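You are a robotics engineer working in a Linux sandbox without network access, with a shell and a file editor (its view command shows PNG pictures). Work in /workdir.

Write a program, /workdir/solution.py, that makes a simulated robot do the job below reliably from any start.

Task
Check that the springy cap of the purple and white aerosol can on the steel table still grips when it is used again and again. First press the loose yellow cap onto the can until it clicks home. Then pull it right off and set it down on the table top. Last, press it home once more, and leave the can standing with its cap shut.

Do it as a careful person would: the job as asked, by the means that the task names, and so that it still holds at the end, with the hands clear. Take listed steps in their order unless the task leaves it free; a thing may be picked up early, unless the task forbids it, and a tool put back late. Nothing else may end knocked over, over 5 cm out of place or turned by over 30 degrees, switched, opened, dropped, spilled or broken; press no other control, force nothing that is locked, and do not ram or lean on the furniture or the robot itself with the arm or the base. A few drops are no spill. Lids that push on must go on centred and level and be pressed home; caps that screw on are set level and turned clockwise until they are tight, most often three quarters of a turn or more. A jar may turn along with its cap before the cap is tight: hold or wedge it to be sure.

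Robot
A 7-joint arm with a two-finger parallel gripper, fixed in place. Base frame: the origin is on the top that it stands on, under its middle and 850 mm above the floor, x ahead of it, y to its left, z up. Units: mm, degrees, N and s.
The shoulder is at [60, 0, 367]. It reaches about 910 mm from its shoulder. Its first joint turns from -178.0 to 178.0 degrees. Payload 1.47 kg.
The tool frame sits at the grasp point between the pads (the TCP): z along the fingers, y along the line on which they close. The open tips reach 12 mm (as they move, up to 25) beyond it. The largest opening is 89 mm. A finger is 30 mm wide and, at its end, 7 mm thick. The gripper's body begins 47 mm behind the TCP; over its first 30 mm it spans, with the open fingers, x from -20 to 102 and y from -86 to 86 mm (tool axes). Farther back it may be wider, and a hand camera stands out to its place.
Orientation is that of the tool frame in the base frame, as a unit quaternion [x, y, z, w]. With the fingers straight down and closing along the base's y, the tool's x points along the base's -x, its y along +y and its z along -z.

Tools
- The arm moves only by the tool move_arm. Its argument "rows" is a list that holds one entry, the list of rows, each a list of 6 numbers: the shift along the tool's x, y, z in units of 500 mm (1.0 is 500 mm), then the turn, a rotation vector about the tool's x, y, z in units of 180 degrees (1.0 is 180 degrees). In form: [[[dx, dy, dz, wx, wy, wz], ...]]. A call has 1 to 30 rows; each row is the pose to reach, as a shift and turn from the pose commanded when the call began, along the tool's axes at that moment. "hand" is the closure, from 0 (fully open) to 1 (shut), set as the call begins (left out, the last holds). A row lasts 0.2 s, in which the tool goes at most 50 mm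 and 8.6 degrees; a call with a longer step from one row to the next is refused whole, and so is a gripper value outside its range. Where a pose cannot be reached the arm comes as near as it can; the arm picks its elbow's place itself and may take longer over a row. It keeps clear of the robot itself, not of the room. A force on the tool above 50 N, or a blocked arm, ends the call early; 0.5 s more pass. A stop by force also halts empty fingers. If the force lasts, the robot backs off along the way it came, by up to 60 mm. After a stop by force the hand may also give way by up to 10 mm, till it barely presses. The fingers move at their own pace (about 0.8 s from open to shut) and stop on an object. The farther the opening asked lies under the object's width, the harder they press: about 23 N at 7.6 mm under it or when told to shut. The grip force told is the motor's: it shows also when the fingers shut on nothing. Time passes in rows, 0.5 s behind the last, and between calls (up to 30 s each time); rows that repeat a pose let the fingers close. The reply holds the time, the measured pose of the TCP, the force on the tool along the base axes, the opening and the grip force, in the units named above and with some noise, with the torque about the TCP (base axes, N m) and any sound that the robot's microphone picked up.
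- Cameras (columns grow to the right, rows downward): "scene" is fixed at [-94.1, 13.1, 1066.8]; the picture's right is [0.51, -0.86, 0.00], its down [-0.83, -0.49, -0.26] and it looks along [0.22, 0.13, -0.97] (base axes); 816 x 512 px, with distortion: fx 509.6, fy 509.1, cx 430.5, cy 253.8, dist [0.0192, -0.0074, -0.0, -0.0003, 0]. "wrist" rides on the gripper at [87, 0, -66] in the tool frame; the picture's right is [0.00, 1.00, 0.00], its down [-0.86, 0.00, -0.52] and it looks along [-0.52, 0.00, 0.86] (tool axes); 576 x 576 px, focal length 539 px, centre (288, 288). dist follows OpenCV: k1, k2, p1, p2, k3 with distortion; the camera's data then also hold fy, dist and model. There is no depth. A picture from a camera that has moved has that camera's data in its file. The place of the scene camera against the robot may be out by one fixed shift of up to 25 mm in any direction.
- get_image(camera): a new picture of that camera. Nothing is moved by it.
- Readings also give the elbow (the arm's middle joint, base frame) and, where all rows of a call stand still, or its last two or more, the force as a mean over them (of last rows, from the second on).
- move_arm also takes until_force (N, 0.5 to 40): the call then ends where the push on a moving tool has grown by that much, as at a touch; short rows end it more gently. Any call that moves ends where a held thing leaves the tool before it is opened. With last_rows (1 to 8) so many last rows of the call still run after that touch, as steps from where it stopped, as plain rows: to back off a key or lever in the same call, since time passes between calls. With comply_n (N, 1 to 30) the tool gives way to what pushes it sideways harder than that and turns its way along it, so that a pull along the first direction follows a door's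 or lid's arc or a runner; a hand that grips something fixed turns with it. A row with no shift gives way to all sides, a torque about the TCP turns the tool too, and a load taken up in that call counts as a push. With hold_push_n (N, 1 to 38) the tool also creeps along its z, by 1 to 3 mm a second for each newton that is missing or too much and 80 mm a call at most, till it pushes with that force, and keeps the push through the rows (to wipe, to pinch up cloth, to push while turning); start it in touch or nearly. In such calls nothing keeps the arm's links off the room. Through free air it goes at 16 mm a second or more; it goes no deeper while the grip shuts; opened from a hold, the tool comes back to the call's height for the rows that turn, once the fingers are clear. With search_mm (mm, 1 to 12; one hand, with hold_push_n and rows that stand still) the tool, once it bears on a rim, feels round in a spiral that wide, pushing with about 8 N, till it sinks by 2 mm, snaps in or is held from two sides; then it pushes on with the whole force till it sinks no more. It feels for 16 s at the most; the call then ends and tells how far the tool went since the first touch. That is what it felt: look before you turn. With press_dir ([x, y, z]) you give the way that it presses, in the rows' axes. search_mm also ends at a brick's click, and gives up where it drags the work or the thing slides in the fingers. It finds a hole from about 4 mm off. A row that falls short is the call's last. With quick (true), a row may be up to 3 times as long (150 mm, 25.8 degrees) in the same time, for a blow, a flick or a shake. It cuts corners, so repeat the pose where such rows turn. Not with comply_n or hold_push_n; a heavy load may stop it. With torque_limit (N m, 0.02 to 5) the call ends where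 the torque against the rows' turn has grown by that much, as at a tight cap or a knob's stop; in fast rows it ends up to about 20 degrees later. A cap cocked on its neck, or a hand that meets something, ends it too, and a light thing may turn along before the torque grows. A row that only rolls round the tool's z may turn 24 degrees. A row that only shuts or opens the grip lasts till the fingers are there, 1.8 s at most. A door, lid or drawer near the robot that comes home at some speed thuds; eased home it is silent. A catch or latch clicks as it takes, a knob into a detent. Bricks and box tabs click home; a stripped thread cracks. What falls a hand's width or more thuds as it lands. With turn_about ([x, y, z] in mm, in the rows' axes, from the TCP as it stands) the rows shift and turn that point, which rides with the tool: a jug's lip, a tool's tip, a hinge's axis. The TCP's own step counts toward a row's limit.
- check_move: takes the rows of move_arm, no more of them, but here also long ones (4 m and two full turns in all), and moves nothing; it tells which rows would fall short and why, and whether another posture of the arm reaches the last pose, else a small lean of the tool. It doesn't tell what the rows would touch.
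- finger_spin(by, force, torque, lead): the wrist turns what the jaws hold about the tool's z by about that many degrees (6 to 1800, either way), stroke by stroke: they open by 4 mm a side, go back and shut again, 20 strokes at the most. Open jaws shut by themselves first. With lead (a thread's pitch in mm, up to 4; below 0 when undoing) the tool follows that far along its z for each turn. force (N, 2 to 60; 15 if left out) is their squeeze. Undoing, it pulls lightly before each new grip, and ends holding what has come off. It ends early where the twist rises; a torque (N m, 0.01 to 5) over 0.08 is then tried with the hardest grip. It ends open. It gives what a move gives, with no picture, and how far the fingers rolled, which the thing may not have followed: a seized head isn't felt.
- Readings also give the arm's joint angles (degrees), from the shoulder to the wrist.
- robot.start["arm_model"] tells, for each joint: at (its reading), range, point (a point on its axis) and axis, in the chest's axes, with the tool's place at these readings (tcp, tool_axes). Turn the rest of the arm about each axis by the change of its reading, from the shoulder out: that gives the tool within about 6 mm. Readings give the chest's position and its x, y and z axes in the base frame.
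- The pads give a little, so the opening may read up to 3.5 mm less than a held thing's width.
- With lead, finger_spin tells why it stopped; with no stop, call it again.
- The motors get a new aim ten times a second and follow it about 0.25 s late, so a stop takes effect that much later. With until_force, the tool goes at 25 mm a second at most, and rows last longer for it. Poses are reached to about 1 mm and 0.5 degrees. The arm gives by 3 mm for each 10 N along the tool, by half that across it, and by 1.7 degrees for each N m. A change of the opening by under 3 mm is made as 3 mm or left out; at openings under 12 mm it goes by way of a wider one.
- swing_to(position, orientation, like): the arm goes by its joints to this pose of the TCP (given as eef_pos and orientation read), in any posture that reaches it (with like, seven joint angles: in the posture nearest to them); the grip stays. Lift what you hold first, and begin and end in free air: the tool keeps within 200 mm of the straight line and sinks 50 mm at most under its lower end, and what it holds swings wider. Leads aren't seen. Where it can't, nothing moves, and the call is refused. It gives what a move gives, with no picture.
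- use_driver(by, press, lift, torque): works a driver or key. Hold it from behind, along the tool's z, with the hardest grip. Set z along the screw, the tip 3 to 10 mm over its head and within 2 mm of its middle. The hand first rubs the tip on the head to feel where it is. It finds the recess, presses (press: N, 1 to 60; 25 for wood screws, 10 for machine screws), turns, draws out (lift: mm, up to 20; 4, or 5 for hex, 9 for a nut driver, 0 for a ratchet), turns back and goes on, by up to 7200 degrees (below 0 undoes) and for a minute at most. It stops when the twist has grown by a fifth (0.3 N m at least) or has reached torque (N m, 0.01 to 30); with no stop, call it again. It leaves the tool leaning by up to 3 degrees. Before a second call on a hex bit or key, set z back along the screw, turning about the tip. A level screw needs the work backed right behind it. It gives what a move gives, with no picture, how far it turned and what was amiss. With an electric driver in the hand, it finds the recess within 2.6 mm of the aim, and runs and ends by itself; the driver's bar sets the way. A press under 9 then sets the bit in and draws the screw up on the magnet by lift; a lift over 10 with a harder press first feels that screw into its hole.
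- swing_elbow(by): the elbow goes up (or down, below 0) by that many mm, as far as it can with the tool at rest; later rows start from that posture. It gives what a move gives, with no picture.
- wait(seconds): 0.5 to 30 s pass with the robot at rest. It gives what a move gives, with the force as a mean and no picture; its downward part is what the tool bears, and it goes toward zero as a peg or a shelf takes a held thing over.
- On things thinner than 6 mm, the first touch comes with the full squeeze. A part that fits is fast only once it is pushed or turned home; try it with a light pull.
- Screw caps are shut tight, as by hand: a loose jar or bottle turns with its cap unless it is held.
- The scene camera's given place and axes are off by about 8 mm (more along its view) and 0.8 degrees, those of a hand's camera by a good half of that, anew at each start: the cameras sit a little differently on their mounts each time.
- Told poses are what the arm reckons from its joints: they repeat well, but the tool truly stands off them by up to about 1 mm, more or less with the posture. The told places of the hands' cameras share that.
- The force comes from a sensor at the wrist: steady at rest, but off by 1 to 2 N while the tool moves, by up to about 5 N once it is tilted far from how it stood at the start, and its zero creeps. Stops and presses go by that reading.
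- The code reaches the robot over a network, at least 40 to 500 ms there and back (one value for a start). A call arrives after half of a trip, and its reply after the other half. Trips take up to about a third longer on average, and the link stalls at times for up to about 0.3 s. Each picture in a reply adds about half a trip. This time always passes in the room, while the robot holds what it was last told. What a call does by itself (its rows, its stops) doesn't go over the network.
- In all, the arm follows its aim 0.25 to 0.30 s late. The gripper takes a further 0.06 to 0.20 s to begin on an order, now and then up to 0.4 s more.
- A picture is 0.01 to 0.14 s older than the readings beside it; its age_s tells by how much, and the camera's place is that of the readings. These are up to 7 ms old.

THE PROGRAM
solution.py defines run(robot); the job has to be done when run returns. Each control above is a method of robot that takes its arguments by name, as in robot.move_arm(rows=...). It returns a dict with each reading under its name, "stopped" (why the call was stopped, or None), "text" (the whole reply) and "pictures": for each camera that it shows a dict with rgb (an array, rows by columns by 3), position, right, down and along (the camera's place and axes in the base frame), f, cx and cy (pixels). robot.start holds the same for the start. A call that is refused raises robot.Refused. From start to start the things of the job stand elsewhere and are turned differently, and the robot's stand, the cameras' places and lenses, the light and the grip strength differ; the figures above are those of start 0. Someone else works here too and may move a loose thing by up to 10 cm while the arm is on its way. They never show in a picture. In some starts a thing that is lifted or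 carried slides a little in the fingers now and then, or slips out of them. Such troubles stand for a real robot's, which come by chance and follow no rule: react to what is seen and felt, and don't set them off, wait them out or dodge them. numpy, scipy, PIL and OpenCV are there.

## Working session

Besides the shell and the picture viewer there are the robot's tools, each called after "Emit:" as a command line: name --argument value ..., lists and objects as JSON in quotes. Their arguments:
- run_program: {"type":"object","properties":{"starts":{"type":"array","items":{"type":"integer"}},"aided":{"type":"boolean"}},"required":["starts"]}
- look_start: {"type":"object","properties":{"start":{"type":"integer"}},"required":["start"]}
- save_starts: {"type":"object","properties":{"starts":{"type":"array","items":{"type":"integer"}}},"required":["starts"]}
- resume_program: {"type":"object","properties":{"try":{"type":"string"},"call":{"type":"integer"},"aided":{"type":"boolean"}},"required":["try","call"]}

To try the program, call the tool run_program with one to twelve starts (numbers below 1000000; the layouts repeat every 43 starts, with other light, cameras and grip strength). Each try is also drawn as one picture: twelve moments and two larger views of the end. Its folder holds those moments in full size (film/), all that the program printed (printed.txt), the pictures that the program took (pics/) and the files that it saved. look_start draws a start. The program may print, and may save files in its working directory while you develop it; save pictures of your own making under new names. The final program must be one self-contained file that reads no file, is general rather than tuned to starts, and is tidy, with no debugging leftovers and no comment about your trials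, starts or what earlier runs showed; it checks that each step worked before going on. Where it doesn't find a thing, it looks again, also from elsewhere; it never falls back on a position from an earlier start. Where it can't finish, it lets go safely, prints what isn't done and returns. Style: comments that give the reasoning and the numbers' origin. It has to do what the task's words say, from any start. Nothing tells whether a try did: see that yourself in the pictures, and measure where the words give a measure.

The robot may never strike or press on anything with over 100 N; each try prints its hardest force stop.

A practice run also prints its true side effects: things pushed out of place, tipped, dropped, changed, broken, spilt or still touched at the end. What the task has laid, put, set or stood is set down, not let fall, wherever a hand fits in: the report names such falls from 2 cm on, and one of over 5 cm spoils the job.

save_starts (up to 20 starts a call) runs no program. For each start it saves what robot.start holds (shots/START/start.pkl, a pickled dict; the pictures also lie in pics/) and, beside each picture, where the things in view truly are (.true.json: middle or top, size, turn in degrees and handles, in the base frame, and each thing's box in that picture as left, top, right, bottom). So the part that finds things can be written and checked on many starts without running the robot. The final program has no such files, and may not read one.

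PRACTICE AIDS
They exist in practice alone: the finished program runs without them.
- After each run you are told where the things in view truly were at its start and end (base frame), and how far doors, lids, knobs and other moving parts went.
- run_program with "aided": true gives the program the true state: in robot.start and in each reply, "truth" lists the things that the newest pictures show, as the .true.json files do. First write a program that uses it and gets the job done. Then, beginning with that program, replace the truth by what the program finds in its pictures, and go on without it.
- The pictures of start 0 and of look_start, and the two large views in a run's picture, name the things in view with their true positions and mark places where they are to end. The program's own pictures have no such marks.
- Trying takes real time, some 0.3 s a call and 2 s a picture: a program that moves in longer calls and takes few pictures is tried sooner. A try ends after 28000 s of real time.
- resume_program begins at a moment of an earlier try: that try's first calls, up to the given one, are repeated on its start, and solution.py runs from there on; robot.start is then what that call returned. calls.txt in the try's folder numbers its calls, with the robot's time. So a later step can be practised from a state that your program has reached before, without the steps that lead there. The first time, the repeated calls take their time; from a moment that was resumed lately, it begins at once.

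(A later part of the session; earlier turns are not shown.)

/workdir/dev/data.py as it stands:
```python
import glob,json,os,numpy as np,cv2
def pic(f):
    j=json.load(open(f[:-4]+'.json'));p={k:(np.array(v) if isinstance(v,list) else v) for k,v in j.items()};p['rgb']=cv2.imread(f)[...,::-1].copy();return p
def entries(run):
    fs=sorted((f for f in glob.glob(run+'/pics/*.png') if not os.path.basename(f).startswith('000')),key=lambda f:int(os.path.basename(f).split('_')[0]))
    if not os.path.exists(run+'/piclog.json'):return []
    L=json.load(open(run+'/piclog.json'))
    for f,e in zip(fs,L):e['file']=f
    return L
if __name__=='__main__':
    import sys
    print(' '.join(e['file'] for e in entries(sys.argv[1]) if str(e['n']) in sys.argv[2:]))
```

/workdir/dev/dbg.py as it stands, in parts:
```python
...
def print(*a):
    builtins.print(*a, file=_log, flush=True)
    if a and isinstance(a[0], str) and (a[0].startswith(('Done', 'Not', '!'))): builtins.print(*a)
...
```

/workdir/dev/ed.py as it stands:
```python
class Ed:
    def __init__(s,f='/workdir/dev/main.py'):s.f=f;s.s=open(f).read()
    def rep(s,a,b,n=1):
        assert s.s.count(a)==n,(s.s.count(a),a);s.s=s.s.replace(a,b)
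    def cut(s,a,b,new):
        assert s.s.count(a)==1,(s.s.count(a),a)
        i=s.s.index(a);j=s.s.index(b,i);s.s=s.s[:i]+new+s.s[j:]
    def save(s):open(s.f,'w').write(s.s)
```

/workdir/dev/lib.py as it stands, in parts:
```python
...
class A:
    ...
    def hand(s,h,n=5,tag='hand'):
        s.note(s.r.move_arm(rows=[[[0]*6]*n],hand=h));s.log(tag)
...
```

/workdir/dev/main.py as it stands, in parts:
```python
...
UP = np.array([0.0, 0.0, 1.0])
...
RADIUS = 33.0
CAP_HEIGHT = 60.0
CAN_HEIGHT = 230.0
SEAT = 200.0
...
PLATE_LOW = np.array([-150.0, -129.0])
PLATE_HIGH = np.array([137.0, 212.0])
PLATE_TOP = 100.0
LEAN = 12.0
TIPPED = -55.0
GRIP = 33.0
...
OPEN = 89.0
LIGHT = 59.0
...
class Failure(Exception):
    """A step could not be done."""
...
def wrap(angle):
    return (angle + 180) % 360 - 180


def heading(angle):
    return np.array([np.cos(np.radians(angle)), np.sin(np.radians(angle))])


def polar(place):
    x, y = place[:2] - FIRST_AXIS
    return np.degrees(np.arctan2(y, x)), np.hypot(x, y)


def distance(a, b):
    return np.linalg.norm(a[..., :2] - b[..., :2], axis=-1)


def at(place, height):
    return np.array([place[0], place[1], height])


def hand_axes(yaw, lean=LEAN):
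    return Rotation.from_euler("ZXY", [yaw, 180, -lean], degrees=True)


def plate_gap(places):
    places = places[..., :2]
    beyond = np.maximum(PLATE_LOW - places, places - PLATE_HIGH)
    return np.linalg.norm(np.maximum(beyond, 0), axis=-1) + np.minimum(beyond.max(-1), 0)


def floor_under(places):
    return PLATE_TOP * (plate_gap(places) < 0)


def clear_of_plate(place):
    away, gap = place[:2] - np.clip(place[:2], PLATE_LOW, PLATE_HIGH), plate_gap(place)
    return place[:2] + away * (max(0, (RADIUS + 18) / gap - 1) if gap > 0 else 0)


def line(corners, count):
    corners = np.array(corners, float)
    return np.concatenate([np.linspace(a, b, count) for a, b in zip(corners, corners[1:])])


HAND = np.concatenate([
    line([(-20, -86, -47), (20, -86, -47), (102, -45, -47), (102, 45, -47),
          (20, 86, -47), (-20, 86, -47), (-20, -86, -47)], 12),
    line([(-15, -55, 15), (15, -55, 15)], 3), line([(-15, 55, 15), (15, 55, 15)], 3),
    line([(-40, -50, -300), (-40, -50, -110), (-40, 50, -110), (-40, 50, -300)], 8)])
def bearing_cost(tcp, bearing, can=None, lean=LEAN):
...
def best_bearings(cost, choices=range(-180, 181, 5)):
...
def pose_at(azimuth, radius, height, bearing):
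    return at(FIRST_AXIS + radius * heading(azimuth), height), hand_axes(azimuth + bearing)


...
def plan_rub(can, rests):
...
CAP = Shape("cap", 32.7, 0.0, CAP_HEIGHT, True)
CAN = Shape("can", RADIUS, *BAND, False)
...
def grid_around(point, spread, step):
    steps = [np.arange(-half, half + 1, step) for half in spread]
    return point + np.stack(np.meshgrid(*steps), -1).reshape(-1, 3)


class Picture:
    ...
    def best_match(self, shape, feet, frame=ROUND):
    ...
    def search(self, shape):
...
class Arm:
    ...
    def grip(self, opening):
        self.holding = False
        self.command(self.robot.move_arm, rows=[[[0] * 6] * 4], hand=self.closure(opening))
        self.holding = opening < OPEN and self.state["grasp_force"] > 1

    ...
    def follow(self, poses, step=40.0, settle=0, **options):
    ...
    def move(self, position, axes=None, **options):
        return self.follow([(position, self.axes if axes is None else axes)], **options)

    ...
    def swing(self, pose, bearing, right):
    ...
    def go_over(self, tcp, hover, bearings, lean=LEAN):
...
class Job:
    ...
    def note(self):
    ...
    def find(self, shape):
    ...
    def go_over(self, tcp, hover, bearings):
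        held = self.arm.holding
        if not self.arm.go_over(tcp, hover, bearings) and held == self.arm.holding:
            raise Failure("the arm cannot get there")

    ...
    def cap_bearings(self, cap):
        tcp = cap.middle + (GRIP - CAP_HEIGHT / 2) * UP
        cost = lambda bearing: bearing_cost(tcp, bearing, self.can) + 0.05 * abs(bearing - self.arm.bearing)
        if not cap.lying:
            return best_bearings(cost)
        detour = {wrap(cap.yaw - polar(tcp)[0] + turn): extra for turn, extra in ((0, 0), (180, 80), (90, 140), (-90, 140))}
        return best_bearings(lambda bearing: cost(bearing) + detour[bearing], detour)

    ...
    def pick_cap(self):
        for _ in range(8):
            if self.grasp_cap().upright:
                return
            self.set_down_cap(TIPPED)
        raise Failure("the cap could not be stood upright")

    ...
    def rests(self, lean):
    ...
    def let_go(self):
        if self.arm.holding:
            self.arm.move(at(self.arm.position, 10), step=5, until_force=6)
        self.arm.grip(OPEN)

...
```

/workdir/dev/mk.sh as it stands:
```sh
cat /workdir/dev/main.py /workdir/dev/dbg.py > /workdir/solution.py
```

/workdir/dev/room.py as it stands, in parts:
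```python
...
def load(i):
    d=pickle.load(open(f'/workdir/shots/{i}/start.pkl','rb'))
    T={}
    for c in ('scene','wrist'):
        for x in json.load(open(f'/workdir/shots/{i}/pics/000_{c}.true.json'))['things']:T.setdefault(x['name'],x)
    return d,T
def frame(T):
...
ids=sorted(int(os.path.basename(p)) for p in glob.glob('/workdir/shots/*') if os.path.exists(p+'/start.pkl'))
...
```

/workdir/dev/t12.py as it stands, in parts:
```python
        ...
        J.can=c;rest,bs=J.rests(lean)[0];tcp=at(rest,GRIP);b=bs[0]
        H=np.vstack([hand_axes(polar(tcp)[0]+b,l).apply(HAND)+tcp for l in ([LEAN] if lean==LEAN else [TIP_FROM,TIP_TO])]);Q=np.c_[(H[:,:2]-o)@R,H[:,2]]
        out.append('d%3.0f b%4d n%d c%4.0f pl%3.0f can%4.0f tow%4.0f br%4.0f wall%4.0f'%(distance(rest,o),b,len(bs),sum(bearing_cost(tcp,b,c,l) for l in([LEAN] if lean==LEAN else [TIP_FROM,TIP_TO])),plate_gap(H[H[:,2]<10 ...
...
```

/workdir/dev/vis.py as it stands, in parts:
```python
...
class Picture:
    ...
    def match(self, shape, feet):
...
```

```bash
cd /workdir/dev && python3 - <<'E'
from ed import Ed
e=Ed()
e.rep("TIPPED = -55.0","TIPPED = -35.0")
e.rep('''        if right != self.faces_right:
            for side in (not right, right):
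                if not any(self.swing(pose_at(-90 * side, radius, height, 0), 0, side)
                           for radius, height in ((125, 695), (150, 660))):
                    return False
''','''        if right != self.faces_right:
            for side, height in ((not right, 480), (not right, 695), (right, 695), (right, 480)):
                if not any(self.swing(pose_at(-90 * side, 125 + slack, height - slack, 0), 0, side) for slack in (0, 25)):
                    return False
''')
e.save()
E
sed -i 's/TIP_TO/TIPPED/g; s/TIP_FROM/LEAN/g' t12.py; python3 t12.py | cut -c1-150
```

```text
 0 d  0 b-180 n4 c 921 pl-53 can  43 tow -10 br  32 wall  41 | d  0 b-180 n4 c 921 pl-53 can  16 tow -10 br  32 wall  41 0.0
 1 d  0 b -75 n4 c  44 pl 41 can 124 tow  50 br  30 wall 128 | d  0 b  75 n4 c  44 pl 40 can  56 tow  53 br  36 wall 133 0.1
 2 d  0 b-115 n4 c 467 pl -1 can  -0 tow  49 br  43 wall 129 | d  0 b-115 n4 c 467 pl -1 can   1 tow  49 br  43 wall 129 0.1
 3 d112 b -75 n4 c 196 pl 24 can  22 tow  -6 br -15 wall  66 | d112 b  55 n4 c 247 pl 21 can  19 tow   1 br   1 wall  66 0.1
 4 d  0 b -75 n3 c  44 pl 41 can  59 tow  50 br  30 wall 128 | d  0 b -75 n4 c  44 pl 41 can  46 tow  50 br  30 wall 128 0.1
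 5 d  0 b -75 n4 c  39 pl 43 can 108 tow  39 br  28 wall 116 | d  0 b  75 n4 c  39 pl 53 can  61 tow  50 br  32 wall 128 0.1
 6 d  0 b 180 n4 c 921 pl-53 can  88 tow -10 br  32 wall  41 | d210 b -65 n1 c 390 pl 20 can  -3 tow  13 br  35 wall   7 0.1
 7 d  0 b-115 n4 c 467 pl -1 can  46 tow  49 br  43 wall 129 | d  0 b  60 n4 c 453 pl -3 can   1 tow  50 br  32 wall 128 0.1
 8 d  0 b  65 n2 c 266 pl 56 can   6 tow  49 br  46 wall 129 | d  0 b  65 n4 c 216 pl 56 can  13 tow  49 br  46 wall 129 0.1
 9 d104 b -80 n1 c 360 pl  4 can  13 tow  23 br  17 wall 100 | d208 b -55 n4 c 154 pl 65 can  28 tow  45 br  42 wall  71 0.1
10 d  0 b -45 n2 c 541 pl 44 can  -7 tow  30 br  28 wall 105 | d  0 b -55 n2 c 345 pl 49 can   2 tow  36 br  28 wall 112 0.0
11 d  0 b  40 n1 c 753 pl-20 can -11 tow  49 br  46 wall 129 | d  0 b  40 n2 c 753 pl-20 can -19 tow  49 br  46 wall 129 0.0
12 d 45 b -85 n3 c 133 pl 24 can  34 tow  22 br  18 wall 102 | d 91 b -80 n4 c  43 pl 52 can  51 tow  -3 br  -6 wall  75 0.1
13 d  0 b -80 n4 c  76 pl 51 can 131 tow  50 br  45 wall 130 | d  0 b -80 n4 c  76 pl 51 can 115 tow  50 br  45 wall 130 0.1
14 d  0 b -80 n4 c  76 pl 51 can  70 tow  50 br  45 wall 130 | d  0 b -80 n4 c  76 pl 51 can  98 tow  50 br  45 wall 130 0.1
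15 d  0 b 100 n4 c 352 pl 12 can   9 tow  25 br  33 wall  71 | d  0 b  85 n3 c 229 pl 15 can  16 tow  47 br  31 wall 114 0.1
16 d  0 b -80 n3 c  46 pl 47 can  83 tow  49 br  34 wall 129 | d  0 b -80 n4 c  46 pl 47 can  76 tow  49 br  34 wall 129 0.1
17 d 43 b -65 n1 c 475 pl-11 can  21 tow  18 br  28 wall  90 | d172 b -60 n4 c 219 pl 47 can  20 tow   3 br  17 wall  51 0.1
18 d  0 b -80 n4 c  76 pl 51 can 148 tow  50 br  45 wall 130 | d  0 b -80 n4 c  76 pl 51 can 115 tow  50 br  45 wall 130 0.1
19 d  0 b  35 n4 c 757 pl-23 can -15 tow  49 br  45 wall 129 | d  0 b  40 n2 c 753 pl-20 can -19 tow  49 br  46 wall 129 0.0
20 d119 b  55 n4 c 168 pl 27 can  49 tow   3 br   8 wall  62 | d119 b  55 n4 c 168 pl 27 can  27 tow   3 br   8 wall  62 0.1
21 d  0 b  65 n2 c 278 pl  4 can   6 tow  43 br  42 wall 120 | d  0 b  75 n4 c 281 pl  0 can  -3 tow  50 br  45 wall 130 0.1
22 d 41 b  85 n4 c 393 pl 12 can  17 tow  39 br  30 wall 115 | d 83 b 100 n2 c 252 pl 21 can  26 tow  30 br  27 wall  97 0.1
23 d  0 b  65 n4 c 280 pl  4 can  14 tow  43 br  42 wall 120 | d  0 b  75 n4 c 259 pl -0 can  11 tow  50 br  45 wall 130 0.1
24 d  0 b -90 n4 c 301 pl  6 can  12 tow  49 br  45 wall 128 | d  0 b  75 n4 c 260 pl -0 can  -0 tow  50 br  45 wall 130 0.1
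25 d  0 b -75 n3 c  39 pl 43 can  56 tow  39 br  28 wall 116 | d  0 b  75 n4 c  39 pl 53 can  59 tow  50 br  32 wall 128 0.1
26 d 18 b -70 n1 c 453 pl-12 can  32 tow  24 br  28 wall  98 | d117 b  85 n4 c 194 pl 51 can  24 tow  -4 br  -7 wall  59 0.1
27 d 58 b -75 n1 c 236 pl 13 can  25 tow   4 br  -1 wall  84 | d100 b  85 n4 c 192 pl 39 can  25 tow -14 br  -6 wall  59 0.1
28 d  0 b  55 n4 c 441 pl -5 can  13 tow  52 br  34 wall 131 | d  0 b  55 n4 c 453 pl -5 can  -7 tow  52 br  34 wall 131 0.1
29 d  0 b -80 n4 c  76 pl 51 can  92 tow  50 br  45 wall 130 | d  0 b -80 n4 c  76 pl 51 can  98 tow  50 br  45 wall 130 0.1
30 d 51 b -90 n4 c 195 pl 20 can  60 tow  28 br  24 wall 108 | d102 b -85 n3 c  97 pl 46 can  25 tow  11 br   5 wall  88 0.1
31 d 36 b  45 n2 c 436 pl -2 can  11 tow  33 br  29 wall 113 | d  0 b  50 n4 c 476 pl-12 can -10 tow  53 br  35 wall 133 0.1
32 d  0 b -75 n3 c  43 pl 41 can  56 tow  50 br  30 wall 128 | d  0 b -75 n4 c  43 pl 41 can  53 tow  50 br  30 wall 128 0.1
33 d 45 b -65 n1 c 462 pl-11 can  30 tow  18 br  28 wall  90 | d182 b -60 n4 c 184 pl 54 can  27 tow  10 br  28 wall  51 0.1
34 d  0 b -75 n2 c  52 pl 41 can  24 tow  50 br  30 wall 128 | d  0 b -75 n2 c  44 pl 41 can  25 tow  50 br  30 wall 128 0.1
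35 d  0 b -70 n4 c  73 pl 81 can 123 tow  35 br  28 wall 111 | d  0 b -70 n4 c  73 pl 81 can 111 tow  35 br  28 wall 111 0.1
36 d  0 b -80 n4 c  76 pl 51 can 108 tow  50 br  45 wall 130 | d  0 b -80 n4 c  76 pl 51 can  98 tow  50 br  45 wall 130 0.1
37 d  0 b  95 n2 c 352 pl 52 can  -4 tow  47 br  31 wall 110 | d  0 b -80 n4 c  46 pl 47 can  66 tow  49 br  34 wall 129 0.1
38 d  0 b  60 n4 c 262 pl 11 can  17 tow  38 br  40 wall 115 | d  0 b  75 n4 c 255 pl  0 can  11 tow  50 br  45 wall 130 0.1
40 d 44 b -90 n4 c 178 pl 21 can  29 tow  26 br  22 wall 106 | d132 b -75 n4 c  39 pl 68 can  34 tow  -6 br  -9 wall  61 0.1
41 d  0 b -60 n4 c 140 pl 61 can  45 tow  32 br  28 wall 109 | d 33 b -70 n4 c  89 pl 37 can  28 tow  63 br  37 wall 140 0.1
42 d  0 b  80 n2 c 404 pl  2 can   8 tow  51 br  33 wall 129 | d  0 b -85 n4 c 482 pl  6 can  -9 tow  49 br  35 wall 129 0.1
```

```bash
cd /workdir/dev && python3 - <<'E'
from ed import Ed
e=Ed()
e.cut("def clear_of_plate(place):","def line(",'''def clear_of_plate(place, margin=RADIUS + 18):
    away, gap = place[:2] - np.clip(place[:2], PLATE_LOW, PLATE_HIGH), plate_gap(place)
    return place[:2] + away * (np.clip(margin - gap, 0, 42) / gap if gap > 0 else 0)


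''')
e.rep('''    line([(-40, -50, -300), (-40, -50, -110), (-40, 50, -110), (-40, 50, -300)], 8)])''',
'''    *(line([(x, y, -300), (x, y, -90)], 12) for x, y in 45 * heading(np.arange(90, 271, 45)).T)])''')
e.cut("    gaps = [25.0,","    wrist = polar",'''    gap = np.maximum(plate_gap(hand), hand[:, 2] - PLATE_TOP).min()
    if can is not None and distance(can, tcp) > RADIUS:
        gap = min(gap, np.maximum(distance(hand, can) - RADIUS, hand[:, 2] - CAN_HEIGHT).min())
''')
e.rep("(8 * (25 - min(gaps)) + 3","(8 * max(0, 25 - gap) + 40 * max(0, 3 - gap) + 3")
e.rep('''        places = [place for place in np.linspace(*self.homes, 6) if plate_gap(place) > RADIUS + 15]
''','''        places = [place for place in np.linspace(*self.homes, 6) if plate_gap(place) > RADIUS + 15]
        if lean != LEAN:
            places += [clear_of_plate(place, 105) for place in places]
''')
e.save()
E
cat > t12.py <<'E'
# rest choices per layout, with the hand's clearance from the room's fixtures
from room import load,frame,ids
from main import *
import main_v4 as old
np.set_printoptions(precision=0,suppress=True,linewidth=200)
class A: bearing=0
def boxgap(P,lo,hi):
    b=np.maximum(np.array(lo)-P,P-np.array(hi));return (np.linalg.norm(np.maximum(b,0),axis=1)+np.minimum(b.max(1),0)).min()
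for i in ids[:42]:
    d,T=load(i);o,R,a=frame(T);can=np.array(T['aerosol can']['centre'][:2])
    J=Job.__new__(Job);J.arm=A;J.homes=[clear_of_plate(o),clear_of_plate(can)];via,spot,n=plan_rub(can,J.homes);out=[]
    b0=[m.best_bearings(lambda b:m.bearing_cost(at(o,GRIP),b,can))[0] for m in (old,__import__('main'))]
    for c,lean in((can,TIPPED),(spot,TIPPED)):
        J.can=c;rest,bs=J.rests(lean)[0];tcp=at(rest,GRIP);b=bs[0]
        H=np.vstack([hand_axes(polar(tcp)[0]+b,l).apply(HAND)+tcp for l in (LEAN,TIPPED)]);Q=np.c_[(H[:,:2]-o)@R,H[:,2]]
        w=polar(tcp+hand_axes(polar(tcp)[0]+b,lean).apply([0,0,-247]))[1]
        out.append('d%3.0f b%4d w%3.0f pl%3.0f can%3.0f tow%3.0f br%3.0f'%(distance(rest,o),b,w,np.maximum(plate_gap(H),H[:,2]-100).min(),np.maximum(distance(H,c)-33,H[:,2]-230).min(),boxgap(Q,(-100,140,73),(87,220,453)),boxgap(Q,(4,104,0),(95,136,30))))
    print('%2d'%i,b0 if b0[0]!=b0[1] else '',' | '.join(out))
E
python3 t12.py
```

```text
 0  d 42 b -50 w245 pl  5 can 69 tow 14 br 28 | d 42 b -50 w245 pl  5 can 51 tow 14 br 28
 1  d  0 b  75 w249 pl 41 can 36 tow 53 br 36 | d  0 b  75 w249 pl 41 can 63 tow 53 br 36
 2  d 13 b -85 w337 pl 19 can 37 tow 27 br 28 | d 13 b -85 w337 pl 19 can 38 tow 27 br 28
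 3  d112 b -70 w290 pl 30 can 24 tow -5 br-13 | d 85 b -55 w269 pl 28 can 36 tow -9 br -4
 4  d  0 b -75 w249 pl 41 can 59 tow 50 br 30 | d  0 b -75 w249 pl 41 can 46 tow 50 br 30
 5  d  0 b  75 w246 pl 53 can 30 tow 50 br 32 | d  0 b  75 w246 pl 53 can 69 tow 50 br 32
 6  d 42 b -50 w245 pl  6 can 98 tow 14 br 28 | d 42 b -50 w245 pl  6 can 52 tow 14 br 28
 7  d 13 b -85 w337 pl 19 can 84 tow 27 br 28 | d 13 b  55 w264 pl 12 can 15 tow 43 br 31
 8  d  0 b  65 w257 pl 56 can 11 tow 49 br 46 | d  0 b  65 w257 pl 56 can 16 tow 49 br 46
 9  d 42 b  50 w252 pl 12 can 54 tow 21 br 24 | d 42 b  50 w252 pl 12 can 28 tow 21 br 24
10  d  0 b -50 w220 pl 49 can-13 tow 32 br 28 | d  0 b -50 w220 pl 49 can  4 tow 32 br 28
11  d 42 b  95 w359 pl 11 can  4 tow-17 br 42 | d 42 b -35 w218 pl 15 can 20 tow 15 br 28
12  d 45 b -90 w251 pl 25 can 31 tow 22 br 18 | d 91 b -80 w245 pl 52 can 51 tow -3 br -6
13  d  0 b -85 w251 pl 54 can126 tow 52 br 47 | d  0 b -85 w251 pl 54 can112 tow 52 br 47
14  d  0 b -85 w251 pl 54 can 63 tow 52 br 47 | d  0 b -85 w251 pl 54 can 94 tow 52 br 47
15  d  3 b  95 w298 pl 14 can 12 tow 39 br 31 | d  3 b  85 w276 pl 18 can 20 tow 44 br 31
16  d  0 b -80 w245 pl 47 can 83 tow 49 br 34 | d  0 b -80 w245 pl 47 can 76 tow 49 br 34
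17  d 68 b -55 w264 pl 22 can 32 tow  1 br  7 | d 68 b -55 w264 pl 22 can 21 tow  1 br  7
18  d  0 b -85 w251 pl 54 can142 tow 52 br 47 | d  0 b -85 w251 pl 54 can112 tow 52 br 47
19  d 42 b -35 w218 pl 15 can 40 tow 15 br 28 | d 42 b -35 w218 pl 15 can 20 tow 15 br 28
20  d 87 b -55 w268 pl 28 can 66 tow -8 br-10 | d 87 b -55 w268 pl 28 can 42 tow -8 br-10
21  d 13 b 105 w321 pl 18 can 21 tow 39 br 30 | d 13 b -90 w291 pl 18 can 25 tow 37 br 36
22  d 12 b -85 w241 pl  9 can 54 tow 33 br 28 | d 12 b  85 w241 pl 14 can 70 tow 34 br 30
23  d 13 b -90 w291 pl 18 can 31 tow 37 br 36 | d 13 b -90 w291 pl 18 can 60 tow 37 br 36
24  d 13 b -90 w291 pl 18 can 24 tow 37 br 36 | d 13 b -90 w291 pl 18 can 32 tow 37 br 36
25  d  0 b -75 w246 pl 48 can 56 tow 39 br 28 | d  0 b  75 w246 pl 53 can 65 tow 50 br 32
26  d 60 b -60 w268 pl 22 can  4 tow -0 br 23 | d 60 b -60 w268 pl 22 can 23 tow -0 br 23
27  d 60 b -60 w268 pl 22 can 40 tow -0 br 23 | d 60 b -60 w268 pl 22 can 23 tow -0 br 23
28  d 13 b  50 w252 pl 14 can 23 tow 44 br 31 | d 13 b  55 w264 pl 12 can 17 tow 43 br 31
29  d  0 b -85 w251 pl 54 can 86 tow 52 br 47 | d  0 b -85 w251 pl 54 can 94 tow 52 br 47
30  d 51 b-100 w264 pl 25 can 54 tow 30 br 26 | d102 b -85 w246 pl 46 can 25 tow 11 br  5
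31  d 13 b  45 w240 pl 16 can 17 tow 42 br 33 | d 13 b -85 w337 pl 19 can 31 tow 27 br 28
32  d  0 b -75 w248 pl 41 can 56 tow 50 br 30 | d  0 b -75 w248 pl 41 can 53 tow 50 br 30
33  d 71 b -55 w263 pl 22 can 39 tow  1 br  1 | d 71 b -55 w263 pl 22 can 26 tow  1 br  1
34  d  0 b -75 w249 pl 41 can 24 tow 50 br 30 | d  0 b -75 w249 pl 41 can 25 tow 50 br 30
35  d  0 b -70 w251 pl 81 can123 tow 35 br 28 | d  0 b -70 w251 pl 81 can111 tow 35 br 28
36  d  0 b -85 w251 pl 54 can103 tow 52 br 47 | d  0 b -85 w251 pl 54 can 94 tow 52 br 47
37  d  0 b  95 w277 pl 52 can -4 tow 47 br 31 | d  0 b -80 w245 pl 47 can 66 tow 49 br 34
38  d 13 b -90 w291 pl 18 can 39 tow 37 br 36 | d 13 b -90 w291 pl 18 can 60 tow 37 br 36
40  d 44 b -90 w247 pl 21 can 29 tow 26 br 22 | d132 b  80 w256 pl 68 can 26 tow  2 br 11
41  d  0 b -60 w255 pl 61 can 45 tow 32 br 28 | d 33 b -70 w258 pl 37 can 28 tow 63 br 37
42  d  8 b 115 w293 pl 18 can 18 tow -7 br 44 | d 44 b  95 w275 pl  7 can  5 tow 15 br 12
```

```bash
cd /workdir/dev && python3 - <<'E'
from ed import Ed
e=Ed()
e.rep('''        return abs(self.axis[2]) < 0.5
''','''        return abs(self.axis[2]) < 0.95
''')
e.rep("return self.axis[2] > 0.5","return self.axis[2] >= 0.95")
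e.cut("    def loose_cap(self):","    def by_its_ends",'''    def tipped_caps(self, foot, tilt):
        middle = foot + heading(tilt) @ [CAP_HEIGHT / 2, RADIUS] * UP
        matches = []
        for yaw in np.linspace(0, 180 if tilt == 90 else 360, 12, endpoint=False):
            frame = Rotation.from_euler("yz", [tilt, yaw], degrees=True).as_matrix().T
            feet = grid_around(middle - CAP_HEIGHT / 2 * frame[2], (40, 40, 0), 4.0)
            matches.append((*self.best_match(CAP, feet, frame), frame))
        fits = [self.fit(CAP, start, (4, 20, 0.5 if tilt == 90 else 20), frame)
                for start, _, frame in sorted(matches, key=lambda match: -match[1])[:2]]
        return [fit for fit in fits if fit and fit.support.sum() > (2 if tilt == 90 else 2.6)
                and abs(fit.middle[2] - middle[2]) < 22]

    def loose_cap(self):
        foot, score = self.search(CAP)
        if score < 0.2:
            return None
        fit = self.fit(CAP, foot, (4, 0.5, 0.5))
        standing = [fit] if fit and fit.support[2] > 0.5 and abs(fit.foot[2] - floor_under(fit.foot)) < 22 else []
        fits = standing + self.tipped_caps(foot, 90) or self.tipped_caps(foot, 40)
        return max(fits, key=lambda fit: fit.support.sum() + 0.5 * (not fit.lying), default=None)

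''')
e.rep('''            tcp = at(cap.middle, floor + GRIP + 18 * by_ends)
''','''            rise = 0 if cap.upright else 6 if abs(cap.axis[2]) < 0.3 and not by_ends else 18
            tcp = at(cap.middle - 6 * cap.axis * (not by_ends), floor + GRIP + rise)
''')
e.rep('''        arm.grip(OPEN)
        back = arm.position''','''        if placed and lean == TIPPED:
            arm.move(arm.position - at(22 * heading(arm.yaw), 12), step=3, until_force=8)
        arm.grip(OPEN)
        back = arm.position''')
e.rep("+ distance(place, self.homes[0]))","+ 2 * distance(place, self.homes[0]))")
e.save()
E
cat t8.py
```

```text
# fit statistics on logged pictures
import sys,glob
from data import *
from main import *
from multiprocessing import Pool
np.set_printoptions(precision=1,suppress=True,linewidth=200)
def one(a):
    run,e=a;P=Picture(pic(e['file']));w=e['w'];T=e['truth'];t=T.get('lid')
    if w<80 or t and t['centre'][2]>150:return []
    f=P.loose_cap();f=f and P.by_its_ends(f,None)
    return [(run,e['n'],e['where'].split('/')[-2:][0][:4],t and t['tilt'],f and round(np.degrees(np.arccos(f.axis[2]))),f and round(float(f.support.sum()),1),f and t and round(float(distance(f.middle,np.array(t['centre']))),1),f and round(float(P.ratio),2),f and f.lying and round(f.yaw))]
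if __name__=='__main__':
    J=[(run.split('/')[-1].replace('start',''),e) for run in sorted(sum((glob.glob('../runs/%s*'%a) for a in sys.argv[1:]),[])) for e in entries(run) if e['cam']=='wrist' and e['truth']]
    R=sum(Pool().map(one,J),[])
    ok=[r for r in R if r[3]==0 and r[4] is not None and r[4]<10 and r[6]<16]
    print(len(ok),'upright: support',np.percentile([r[5] for r in ok],[0,5,50]),'ratio',np.percentile([r[7] for r in ok],[0,5,50,100]).round(2).tolist())
    for r in R:
        if r not in ok and (r[3] is not None or r[4] is not None):print(*r)
```

```bash
cd /workdir/dev && sed -i 's/P.by_its_ends(f,None)/P.by_its_ends(f)/' t8.py && time python3 t8.py 039 045 048 051 | awk '{ if ($5!="None" || $4!=0) print }' | cut -c1-100 | head -120
```

```text
109 upright: support [1.  1.7 2.6] ratio [0.93, 0.96, 0.98, 1.11]
039_3 90 find 90 90 2.9 11.6 0.4 85
039_3 95 pick 90 90 2.9 12.4 0.95 84
039_3 102 pick 90 90 2.9 11.6 0.94 -96
045_27 27 find 180 180 3.0 3.7 0.47 False
045_27 33 pick 180 180 2.6 5.6 0.38 False
045_27 69 set_ 180 180 2.9 6.7 0.32 False
045_27 76 pick 180 180 2.9 6.9 0.31 False
051_4 25 pres 141 None None None None None
051_4 29 find 141 180 1.8 12.4 0.62 False
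051_4 34 gras 141 141 3.6 5.5 0.48 -70
051_4 41 find 141 180 1.4 10.6 0.62 False
051_4 46 gras 141 141 3.6 5.4 0.48 -70
051_4 53 find 141 180 1.7 11.2 0.6 False
051_4 58 gras 141 141 3.7 5.4 0.49 -70
051_4 65 find 141 180 1.4 10.2 0.64 False
051_4 70 gras 141 141 3.6 5.6 0.48 -70
051_4 77 find 141 180 1.3 10.6 0.64 False
051_4 82 gras 141 141 3.7 5.2 0.49 -70
051_4 89 find 141 180 1.5 11.0 0.6 False
051_4 94 gras 141 141 3.7 5.5 0.49 -70
051_4 101 find 141 180 1.6 10.8 0.62 False
051_5 54 set_ 89 None None None None None
051_5 58 find 89 90 3.5 3.1 0.97 132
051_5 62 find 89 90 3.5 2.9 0.97 132
051_5 67 gras 89 90 2.7 4.8 0.61 133
051_5 80 set_ 180 180 3.1 5.9 0.53 False
051_5 86 gras 180 180 3.0 4.6 0.44 False
051_5 99 set_ 89 90 2.9 3.5 0.96 89
051_5 103 gras 89 90 3.0 4.6 0.97 88
real	0m40.028s
user	1m11.579s
sys	0m1.930s
```

```bash
cd /workdir && cat > dev/x2.py <<'E'

_init = Job.__init__
def _preset(self, robot):
    _init(self, robot); self.homes = [np.array(h, float) for h in HOMES]
Job.__init__ = _preset
E
(cat dev/main.py dev/dbg.py dev/x2.py; echo "HOMES=[(263,-127),(99,-238)]") > solution.py
```

```text
(no output)
```

Emit:
resume_program --try "051_start4" --call 24 --aided true

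```text
start 4: the program ran to its end; ended at 146 s after 59 calls; force stops 0; side effects: none; picture: runs/054_start4/film.png
truly, at the start (base frame, mm): aerosol can middle [105.0, -238.0, 115.0], turned -33.0 degrees; steel side table top [153.0, -87.0, 0.0], turned -135.0 degrees; white hand towel middle [393.0, -241.0, 272.0], its own corners [[456.0, -176.0, 73.0], [331.0, -313.0, 75.0], [331.0, -317.0, 107.0], [464.0, -183.0, 107.0]], 5% lying open; lid middle [269.0, -127.0, 30.0], turned -135.0 degrees; nail brush middle [318.0, -247.0, 15.0], turned -135.0 degrees
truly, at the end (base frame, mm): aerosol can middle [105.0, -238.0, 115.0], turned -33.0 degrees; steel side table top [153.0, -87.0, 0.0], turned -135.0 degrees; white hand towel middle [393.0, -242.0, 272.0], its own corners [[451.0, -166.0, 63.0], [327.0, -305.0, 61.0], [317.0, -312.0, 125.0], [446.0, -182.0, 116.0]], 5% lying open; lid middle [328.0, -177.0, 44.0], turned -149.0 degrees; nail brush middle [319.0, -248.0, 15.0], turned -136.0 degrees
Not done: the cap could not be picked up
```

```bash
cd /workdir && python3 dev/brief.py 054; grep -n "pick_cap/set_down_cap\|PIC" runs/054_start4/log.txt | cut -c1-200 | head -40
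```

```text
054_start4 t 146 pics 19 1:F 5:F 17:STOP@press_cap/pick_cap/grasp_cap 18:F 22:F 34:STOP@press_cap/pick_cap/grasp_cap 35:F 39:F 51:STOP@press_cap/pick_cap/grasp_cap 52:F 56:F Not done: the cap could not be picked up
1:1 find PIC scene [('aer', [105.0, -238.0, 115.0], 0), ('lid', [328.0, -177.0, 44.0], 141)]
4:4 find/note PIC wrist [('aer', [105.0, -238.0, 115.0], 0), ('lid', [328.0, -177.0, 44.0], 141)]
8:5 find PIC scene [('aer', [105.0, -238.0, 115.0], 0), ('lid', [328.0, -177.0, 44.0], 141)]
10:7 find/note PIC wrist [('aer', [105.0, -238.0, 115.0], 0), ('lid', [328.0, -177.0, 44.0], 141)]
17:12 press_cap/pick_cap/grasp_cap/note PIC wrist [('aer', [105.0, -238.0, 115.0], 0), ('lid', [328.0, -177.0, 44.0], 141)]
24:18 press_cap/pick_cap/grasp_cap/find PIC scene [('aer', [105.0, -238.0, 115.0], 0), ('lid', [328.0, -177.0, 44.0], 141)]
27:21 press_cap/pick_cap/grasp_cap/find/note PIC wrist [('aer', [105.0, -238.0, 115.0], 0), ('lid', [328.0, -177.0, 44.0], 141)]
31:22 press_cap/pick_cap/grasp_cap/find PIC scene [('aer', [105.0, -238.0, 115.0], 0), ('lid', [328.0, -177.0, 44.0], 141)]
33:24 press_cap/pick_cap/grasp_cap/find/note PIC wrist [('aer', [105.0, -238.0, 115.0], 0), ('lid', [328.0, -177.0, 44.0], 141)]
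40:29 press_cap/pick_cap/grasp_cap/note PIC wrist [('aer', [105.0, -238.0, 115.0], 0), ('lid', [328.0, -177.0, 44.0], 141)]
47:35 press_cap/pick_cap/grasp_cap/find PIC scene [('aer', [105.0, -238.0, 115.0], 0), ('lid', [328.0, -177.0, 44.0], 141)]
50:38 press_cap/pick_cap/grasp_cap/find/note PIC wrist [('aer', [105.0, -238.0, 115.0], 0), ('lid', [328.0, -177.0, 44.0], 141)]
54:39 press_cap/pick_cap/grasp_cap/find PIC scene [('aer', [105.0, -238.0, 115.0], 0), ('lid', [328.0, -177.0, 44.0], 141)]
56:41 press_cap/pick_cap/grasp_cap/find/note PIC wrist [('aer', [105.0, -238.0, 115.0], 0), ('lid', [328.0, -177.0, 44.0], 141)]
63:46 press_cap/pick_cap/grasp_cap/note PIC wrist [('aer', [105.0, -238.0, 115.0], 0), ('lid', [328.0, -177.0, 44.0], 141)]
70:52 press_cap/pick_cap/grasp_cap/find PIC scene [('aer', [105.0, -238.0, 115.0], 0), ('lid', [328.0, -177.0, 44.0], 141)]
73:55 press_cap/pick_cap/grasp_cap/find/note PIC wrist [('aer', [105.0, -238.0, 115.0], 0), ('lid', [328.0, -177.0, 44.0], 141)]
77:56 press_cap/pick_cap/grasp_cap/find PIC scene [('aer', [105.0, -238.0, 115.0], 0), ('lid', [328.0, -177.0, 44.0], 141)]
79:58 press_cap/pick_cap/grasp_cap/find/note PIC wrist [('aer', [105.0, -238.0, 115.0], 0), ('lid', [328.0, -177.0, 44.0], 141)]
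```

```bash
cd /workdir && sed -n 13,24p runs/054_start4/log.txt | cut -c1-220; sed -n 1,3p /dev/null; grep -n "^1[3-7] " runs/054_start4/calls.txt
```

```text
     cap 0.61 [ 319.  -182.1   59.3] [ 0.1 -0. ] sup [0.  0.5 0.7 0.6]
8 t48 press_cap/pick_cap/grasp_cap/go_over/swing_to [ 264.6 -143.9  319.9] F [0.  0.2 0. ] w 88.8 g 0.0 [  -4  -66  -26  163  -29   70 -154]  
10 t50 press_cap/pick_cap/grasp_cap/go_over [ 318.7 -182.2  270. ] F [-0.3  0.1  0.1] w 88.8 g 0.0 [   1  -44  -37  160  -35   50 -153]  
11 t56 press_cap/pick_cap/grasp_cap [ 319.3 -181.2  140.1] F [0.  0.1 0. ] w 88.8 g 0.0   
12 press_cap/pick_cap/grasp_cap/note PIC wrist [('aer', [105.0, -238.0, 115.0], 0), ('lid', [328.0, -177.0, 44.0], 141)]
     can None
     cap 0.49 [ 320.4 -164.6   66.6] [ 12.2 -33.7] sup [1.  0.7 1.  1. ]
13 t59 press_cap/pick_cap/grasp_cap/go_over/draw_in [ 264.7 -145.2  320. ] F [0.1 0.2 0.1] w 88.8 g 0.1 [  -3  -66  -26  163  -29   70 -154]  
14 t64 press_cap/pick_cap/grasp_cap/go_over/swing_to [ 214.1 -105.4  319.6] F [-0.1  0.2 -0.2] w 88.8 g 0.1 [-10 -57 -24 156 -11  86  49]  
16 t66 press_cap/pick_cap/grasp_cap/go_over [ 327.  -182.8  271.1] F [-0.1  0.3  0.1] w 88.8 g 0.0 [  0 -20 -36 142  -5  64  39]  
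17 t70 press_cap/pick_cap/grasp_cap [ 329.3 -180.9  185.2] F [0.  0.2 0.4] w 88.8 g 0.1  stopped in row 3: the arm was blocked; the commanded pose is now 
18 press_cap/pick_cap/grasp_cap/find PIC scene [('aer', [105.0, -238.0, 115.0], 0), ('lid', [328.0, -177.0, 44.0], 141)]
13:13 23.0 s move_arm
14:14 23.1 s get_image
15:15 24.9 s move_arm
16:16 28.2 s move_arm
17:17 30.2 s move_arm
```

View /workdir/runs/054_start4/film.png

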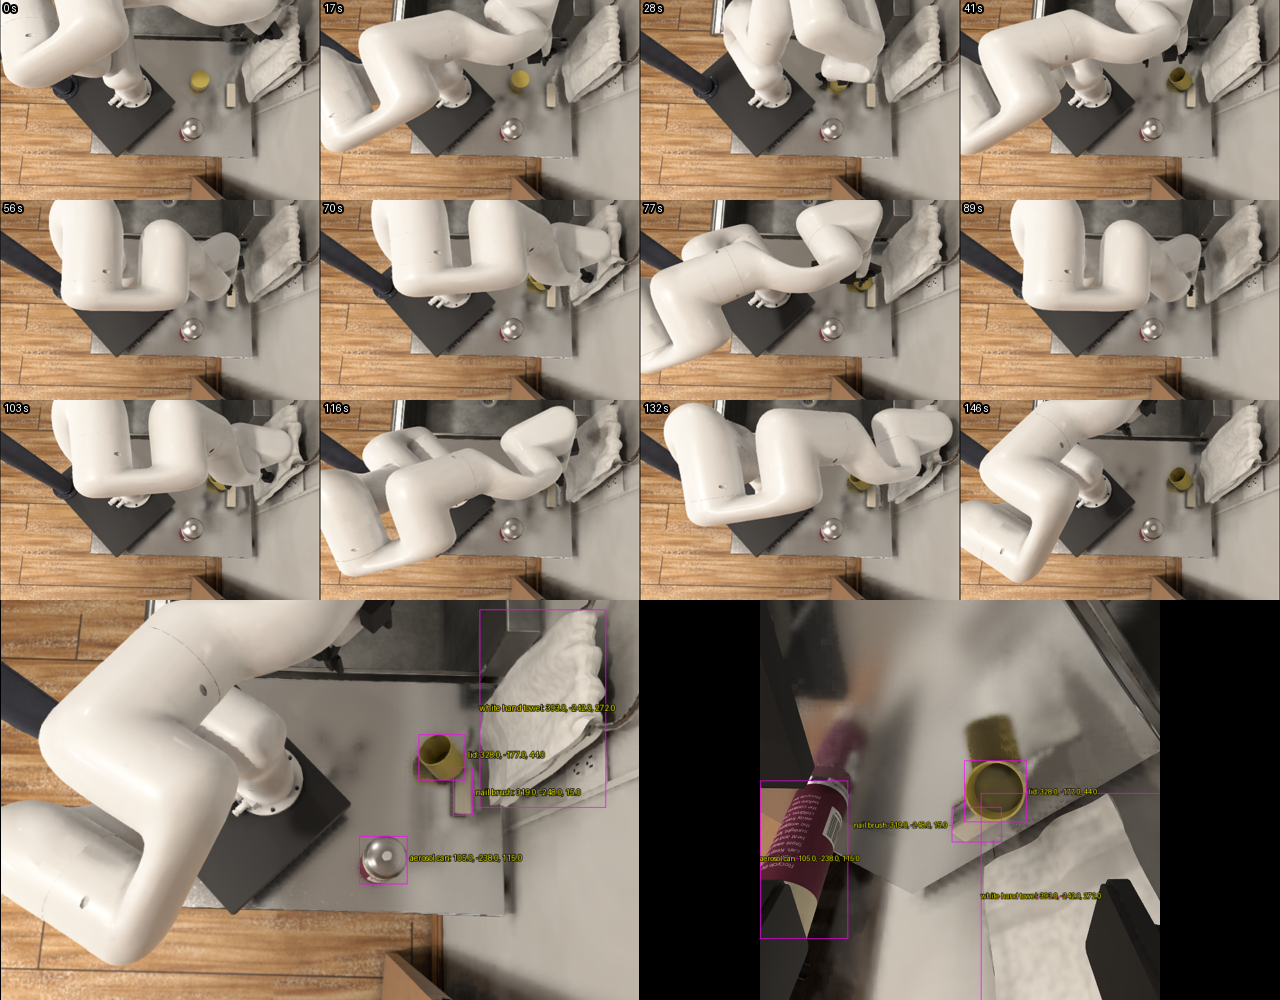

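```bash
cd /workdir/dev && python3 - <<'E'
from ed import Ed
e=Ed()
e.cut("    def cap_bearings(self, cap):","    def pick_cap(self):",'''    def cap_bearings(self, cap, blocked):
        tcp = cap.middle + (GRIP - CAP_HEIGHT / 2) * UP

        def cost(bearing):
            return (bearing_cost(tcp, bearing, self.can) + 0.05 * abs(bearing - self.arm.bearing)
                    + sum(300 for other in blocked if abs(wrap(bearing - other)) < 35))

        if not cap.lying:
            return best_bearings(cost)
        detour = {wrap(cap.yaw - polar(tcp)[0] + turn): extra for turn, extra in ((0, 0), (180, 35), (90, 70), (-90, 70))}
        return best_bearings(lambda bearing: cost(bearing) + detour[bearing], detour)

    def grasp_cap(self):
        arm, blocked = self.arm, []
        for _ in range(8):
            if arm.opening < OPEN:
                arm.grip(OPEN)
            aim = self.cap
            floor = SEAT if aim.middle[2] > SEAT else floor_under(aim.middle)
            hover = min(floor + 140, SEAT + 95)
            self.go_over(at(aim.middle, floor + GRIP), max(hover, 270), self.cap_bearings(aim, blocked))
            if not arm.move(at(aim.middle, hover), until_force=10):
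                blocked.append(arm.bearing)
                continue
            cap = self.note()[CAP]
            if not cap:
                self.find(CAN)
                self.find(CAP)
                continue
            quarters = round(wrap(arm.yaw - cap.yaw) / 90) * cap.lying
            yaw = cap.yaw + 90 * quarters if cap.lying else arm.yaw
            if np.linalg.norm(cap.middle - aim.middle) > 25 or cap.lying != aim.lying or abs(wrap(yaw - arm.yaw)) > 20:
                continue
            by_ends = quarters % 2
            rise = 0 if cap.upright else 6 if abs(cap.axis[2]) < 0.3 and not by_ends else 18
            tcp = at(cap.middle - 6 * cap.axis * (not by_ends), floor + GRIP + rise)
            arm.move(at(tcp, floor + 95), hand_axes(yaw))
            if arm.move(tcp, hand_axes(yaw), until_force=8):
                arm.grip(LIGHT - 4 * by_ends)
                clear = tcp if floor else at(clear_of_plate(tcp), tcp[2])
                if arm.follow([(clear + 10 * UP, arm.axes), (clear + 45 * UP, arm.axes)], step=20) and arm.holding:
                    self.homes = self.homes or [clear[:2], clear_of_plate(self.can)]
                    return cap
            else:
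                blocked.append(arm.bearing)
            self.let_go()
            self.find(CAP)
        raise Failure("the cap could not be picked up")

''')
e.save()
E
cd ..; (cat dev/main.py dev/dbg.py dev/x2.py; echo "HOMES=[(263,-127),(99,-238)]") > solution.py
```

```text
(no output)
```

Emit:
resume_program --try "051_start4" --call 24 --aided true

```text
start 4: the program ran to its end; ended at 339 s after 164 calls; force stops 0; side effects: none; picture: runs/055_start4/film.png
truly, at the start (base frame, mm): aerosol can middle [105.0, -238.0, 115.0], turned -33.0 degrees; steel side table top [153.0, -87.0, 0.0], turned -135.0 degrees; white hand towel middle [393.0, -241.0, 272.0], its own corners [[456.0, -176.0, 73.0], [331.0, -313.0, 75.0], [331.0, -317.0, 107.0], [464.0, -183.0, 107.0]], 5% lying open; lid middle [269.0, -127.0, 30.0], turned -135.0 degrees; nail brush middle [318.0, -247.0, 15.0], turned -135.0 degrees
truly, at the end (base frame, mm): aerosol can middle [107.0, -238.0, 115.0], turned -35.0 degrees; steel side table top [153.0, -87.0, 0.0], turned -135.0 degrees; lid middle [107.0, -238.0, 230.0], turned -93.0 degrees; white hand towel middle [393.0, -241.0, 272.0], its own corners [[456.0, -176.0, 73.0], [331.0, -313.0, 75.0], [331.0, -317.0, 107.0], [464.0, -183.0, 107.0]], 5% lying open; nail brush middle [318.0, -249.0, 15.0], turned -136.0 degrees
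Done
```

```bash
cd /workdir && python3 dev/brief.py 055; grep -n "pick_cap/set_down_cap\|grasp_cap/note" runs/055_start4/log.txt | cut -c1-200 | head -50
```

```text
055_start4 t 339 pics 24 1:F 5:F 29:STOP@press_cap/pick_cap/set_down_cap 30:TIP 46:TIP 61:STOP@press_cap/pick_cap/set_down_cap 62:TIP 82:PRESS+ 111:pop@rub3 139:PRESS+ Done
17:12 press_cap/pick_cap/grasp_cap/note PIC wrist [('aer', [105.0, -238.0, 115.0], 0), ('lid', [328.0, -177.0, 44.0], 141)]
24:18 press_cap/pick_cap/grasp_cap/note PIC wrist [('aer', [105.0, -238.0, 115.0], 0), ('lid', [328.0, -177.0, 44.0], 141)]
31:23 t79 press_cap/pick_cap/set_down_cap/lower_cap/go_over/draw_in [ 265.6 -136.5  319.7] F [ 0.  -0.1 -0.1] w 60.7 g 6.3 [ -13  -61  -13  164  -20   67 -141]  
32:24 t84 press_cap/pick_cap/set_down_cap/lower_cap/go_over/swing_to [ 236.8 -110.5  320.1] F [ 0.  -0.1 -0.1] w 60.7 g 6.7 [ -9 -60 -27 159 -12  80  91]  
33:26 t86 press_cap/pick_cap/set_down_cap/lower_cap/go_over [ 263.4 -127.2  270.2] F [-0.2  0.  -0.1] w 60.7 g 7.2 [ -7 -50 -34 161 -14  66  88]  
34:27 t94 press_cap/pick_cap/set_down_cap/lower_cap [ 263.6 -127.4   87.5] F [-0.1 -0.1  0.2] w 60.7 g 6.6   
35:28 t97 press_cap/pick_cap/set_down_cap/lower_cap [ 263.5 -127.2   36.2] F [-0.2 -0.3  0. ] w 60.7 g 6.8  stopped in row 12: the force on the tool changed by as much as w 
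36:29 t98 press_cap/pick_cap/set_down_cap [ 265.5 -122.6   33.8] F [-0.2 -0.2  0.1] w 60.7 g 6.4  stopped in row 5: the force on the tool changed by as much as wa 
37:30 t100 press_cap/pick_cap/set_down_cap/grip [ 265.5 -122.6   33.8] F [-0.  -0.   0.1] w 88.4 g 0.0   
38:31 t103 press_cap/pick_cap/set_down_cap [ 265.  -122.4  140.2] F [ 0.   0.  -0.1] w 88.4 g 0.1   
39:32 press_cap/pick_cap/set_down_cap/note PIC wrist [('aer', [105.0, -238.0, 115.0], 0), ('lid', [263.0, -129.0, 30.0], 180)]
44:36 press_cap/pick_cap/grasp_cap/note PIC wrist [('aer', [105.0, -238.0, 115.0], 0), ('lid', [263.0, -129.0, 30.0], 180)]
51:42 t122 press_cap/pick_cap/set_down_cap/lower_cap/go_over [ 264.2 -127.3  269.5] F [-0.1  0.2 -0.1] w 60.3 g 4.6 [  1 -54 -40 161 -21  68  95]  
52:43 t130 press_cap/pick_cap/set_down_cap/lower_cap [ 263.  -126.9   88.1] F [ 0.1 -0.1  0. ] w 60.3 g 4.8   
53:44 t132 press_cap/pick_cap/set_down_cap/lower_cap [ 263.2 -127.2   62.1] F [ 0.  -0.2  0. ] w 60.3 g 4.7  stopped in row 7: the force on the tool changed by as much as wa 
54:45 t135 press_cap/pick_cap/set_down_cap [ 272.5 -105.7   50.6] F [-0.1  1.   3.8] w 59.9 g 5.5   
55:46 t137 press_cap/pick_cap/set_down_cap/grip [ 271.7 -106.4   49.7] F [0.1 0.1 0.8] w 88.8 g 0.0   
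56:47 t140 press_cap/pick_cap/set_down_cap [ 271.3 -106.8  140.9] F [ 0.1  0.1 -0.2] w 88.8 g 0.1   
57:48 press_cap/pick_cap/set_down_cap/note PIC wrist [('aer', [105.0, -238.0, 115.0], 0), ('lid', [267.0, -99.0, 33.0], 89)]
62:52 press_cap/pick_cap/grasp_cap/note PIC wrist [('aer', [105.0, -238.0, 115.0], 0), ('lid', [267.0, -99.0, 33.0], 89)]
69:58 t159 press_cap/pick_cap/set_down_cap/lower_cap/go_over [ 262.2 -126.6  270.4] F [ 0.   0.  -0.1] w 60.7 g 6.2 [ -7 -50 -34 162 -15  66  88]  
70:59 t167 press_cap/pick_cap/set_down_cap/lower_cap [ 263.8 -127.5   87.6] F [-0.2 -0.3  0.3] w 60.7 g 6.8   
71:60 t170 press_cap/pick_cap/set_down_cap/lower_cap [ 262.1 -127.2   41.5] F [-0.3 -0.5  0.1] w 60.7 g 5.7  stopped in row 11: the force on the tool changed by as much as w 
72:61 t172 press_cap/pick_cap/set_down_cap [ 269.  -111.    32.7] F [0.  0.1 0. ] w 60.7 g 5.6  stopped in row 9: the force on the tool changed by as much as wa 
73:62 t174 press_cap/pick_cap/set_down_cap/grip [ 268.6 -111.8   32.5] F [-0.  -0.   0.6] w 88.8 g 0.0   
74:63 t177 press_cap/pick_cap/set_down_cap [ 268.8 -111.6  140.7] F [0.  0.1 0.1] w 88.8 g 0.1   
75:64 press_cap/pick_cap/set_down_cap/note PIC wrist [('aer', [105.0, -238.0, 115.0], 0), ('lid', [277.0, -91.0, 30.0], 0)]
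80:68 press_cap/pick_cap/grasp_cap/note PIC wrist [('aer', [105.0, -238.0, 115.0], 0), ('lid', [277.0, -91.0, 30.0], 0)]
154:127 press_cap/pick_cap/grasp_cap/note PIC wrist [('aer', [100.0, -162.0, 115.0], 0), ('lid', [259.0, -125.0, 30.0], 0)]
```

```bash
cd /workdir && sh dev/mk.sh
```

```text
(no output)
```

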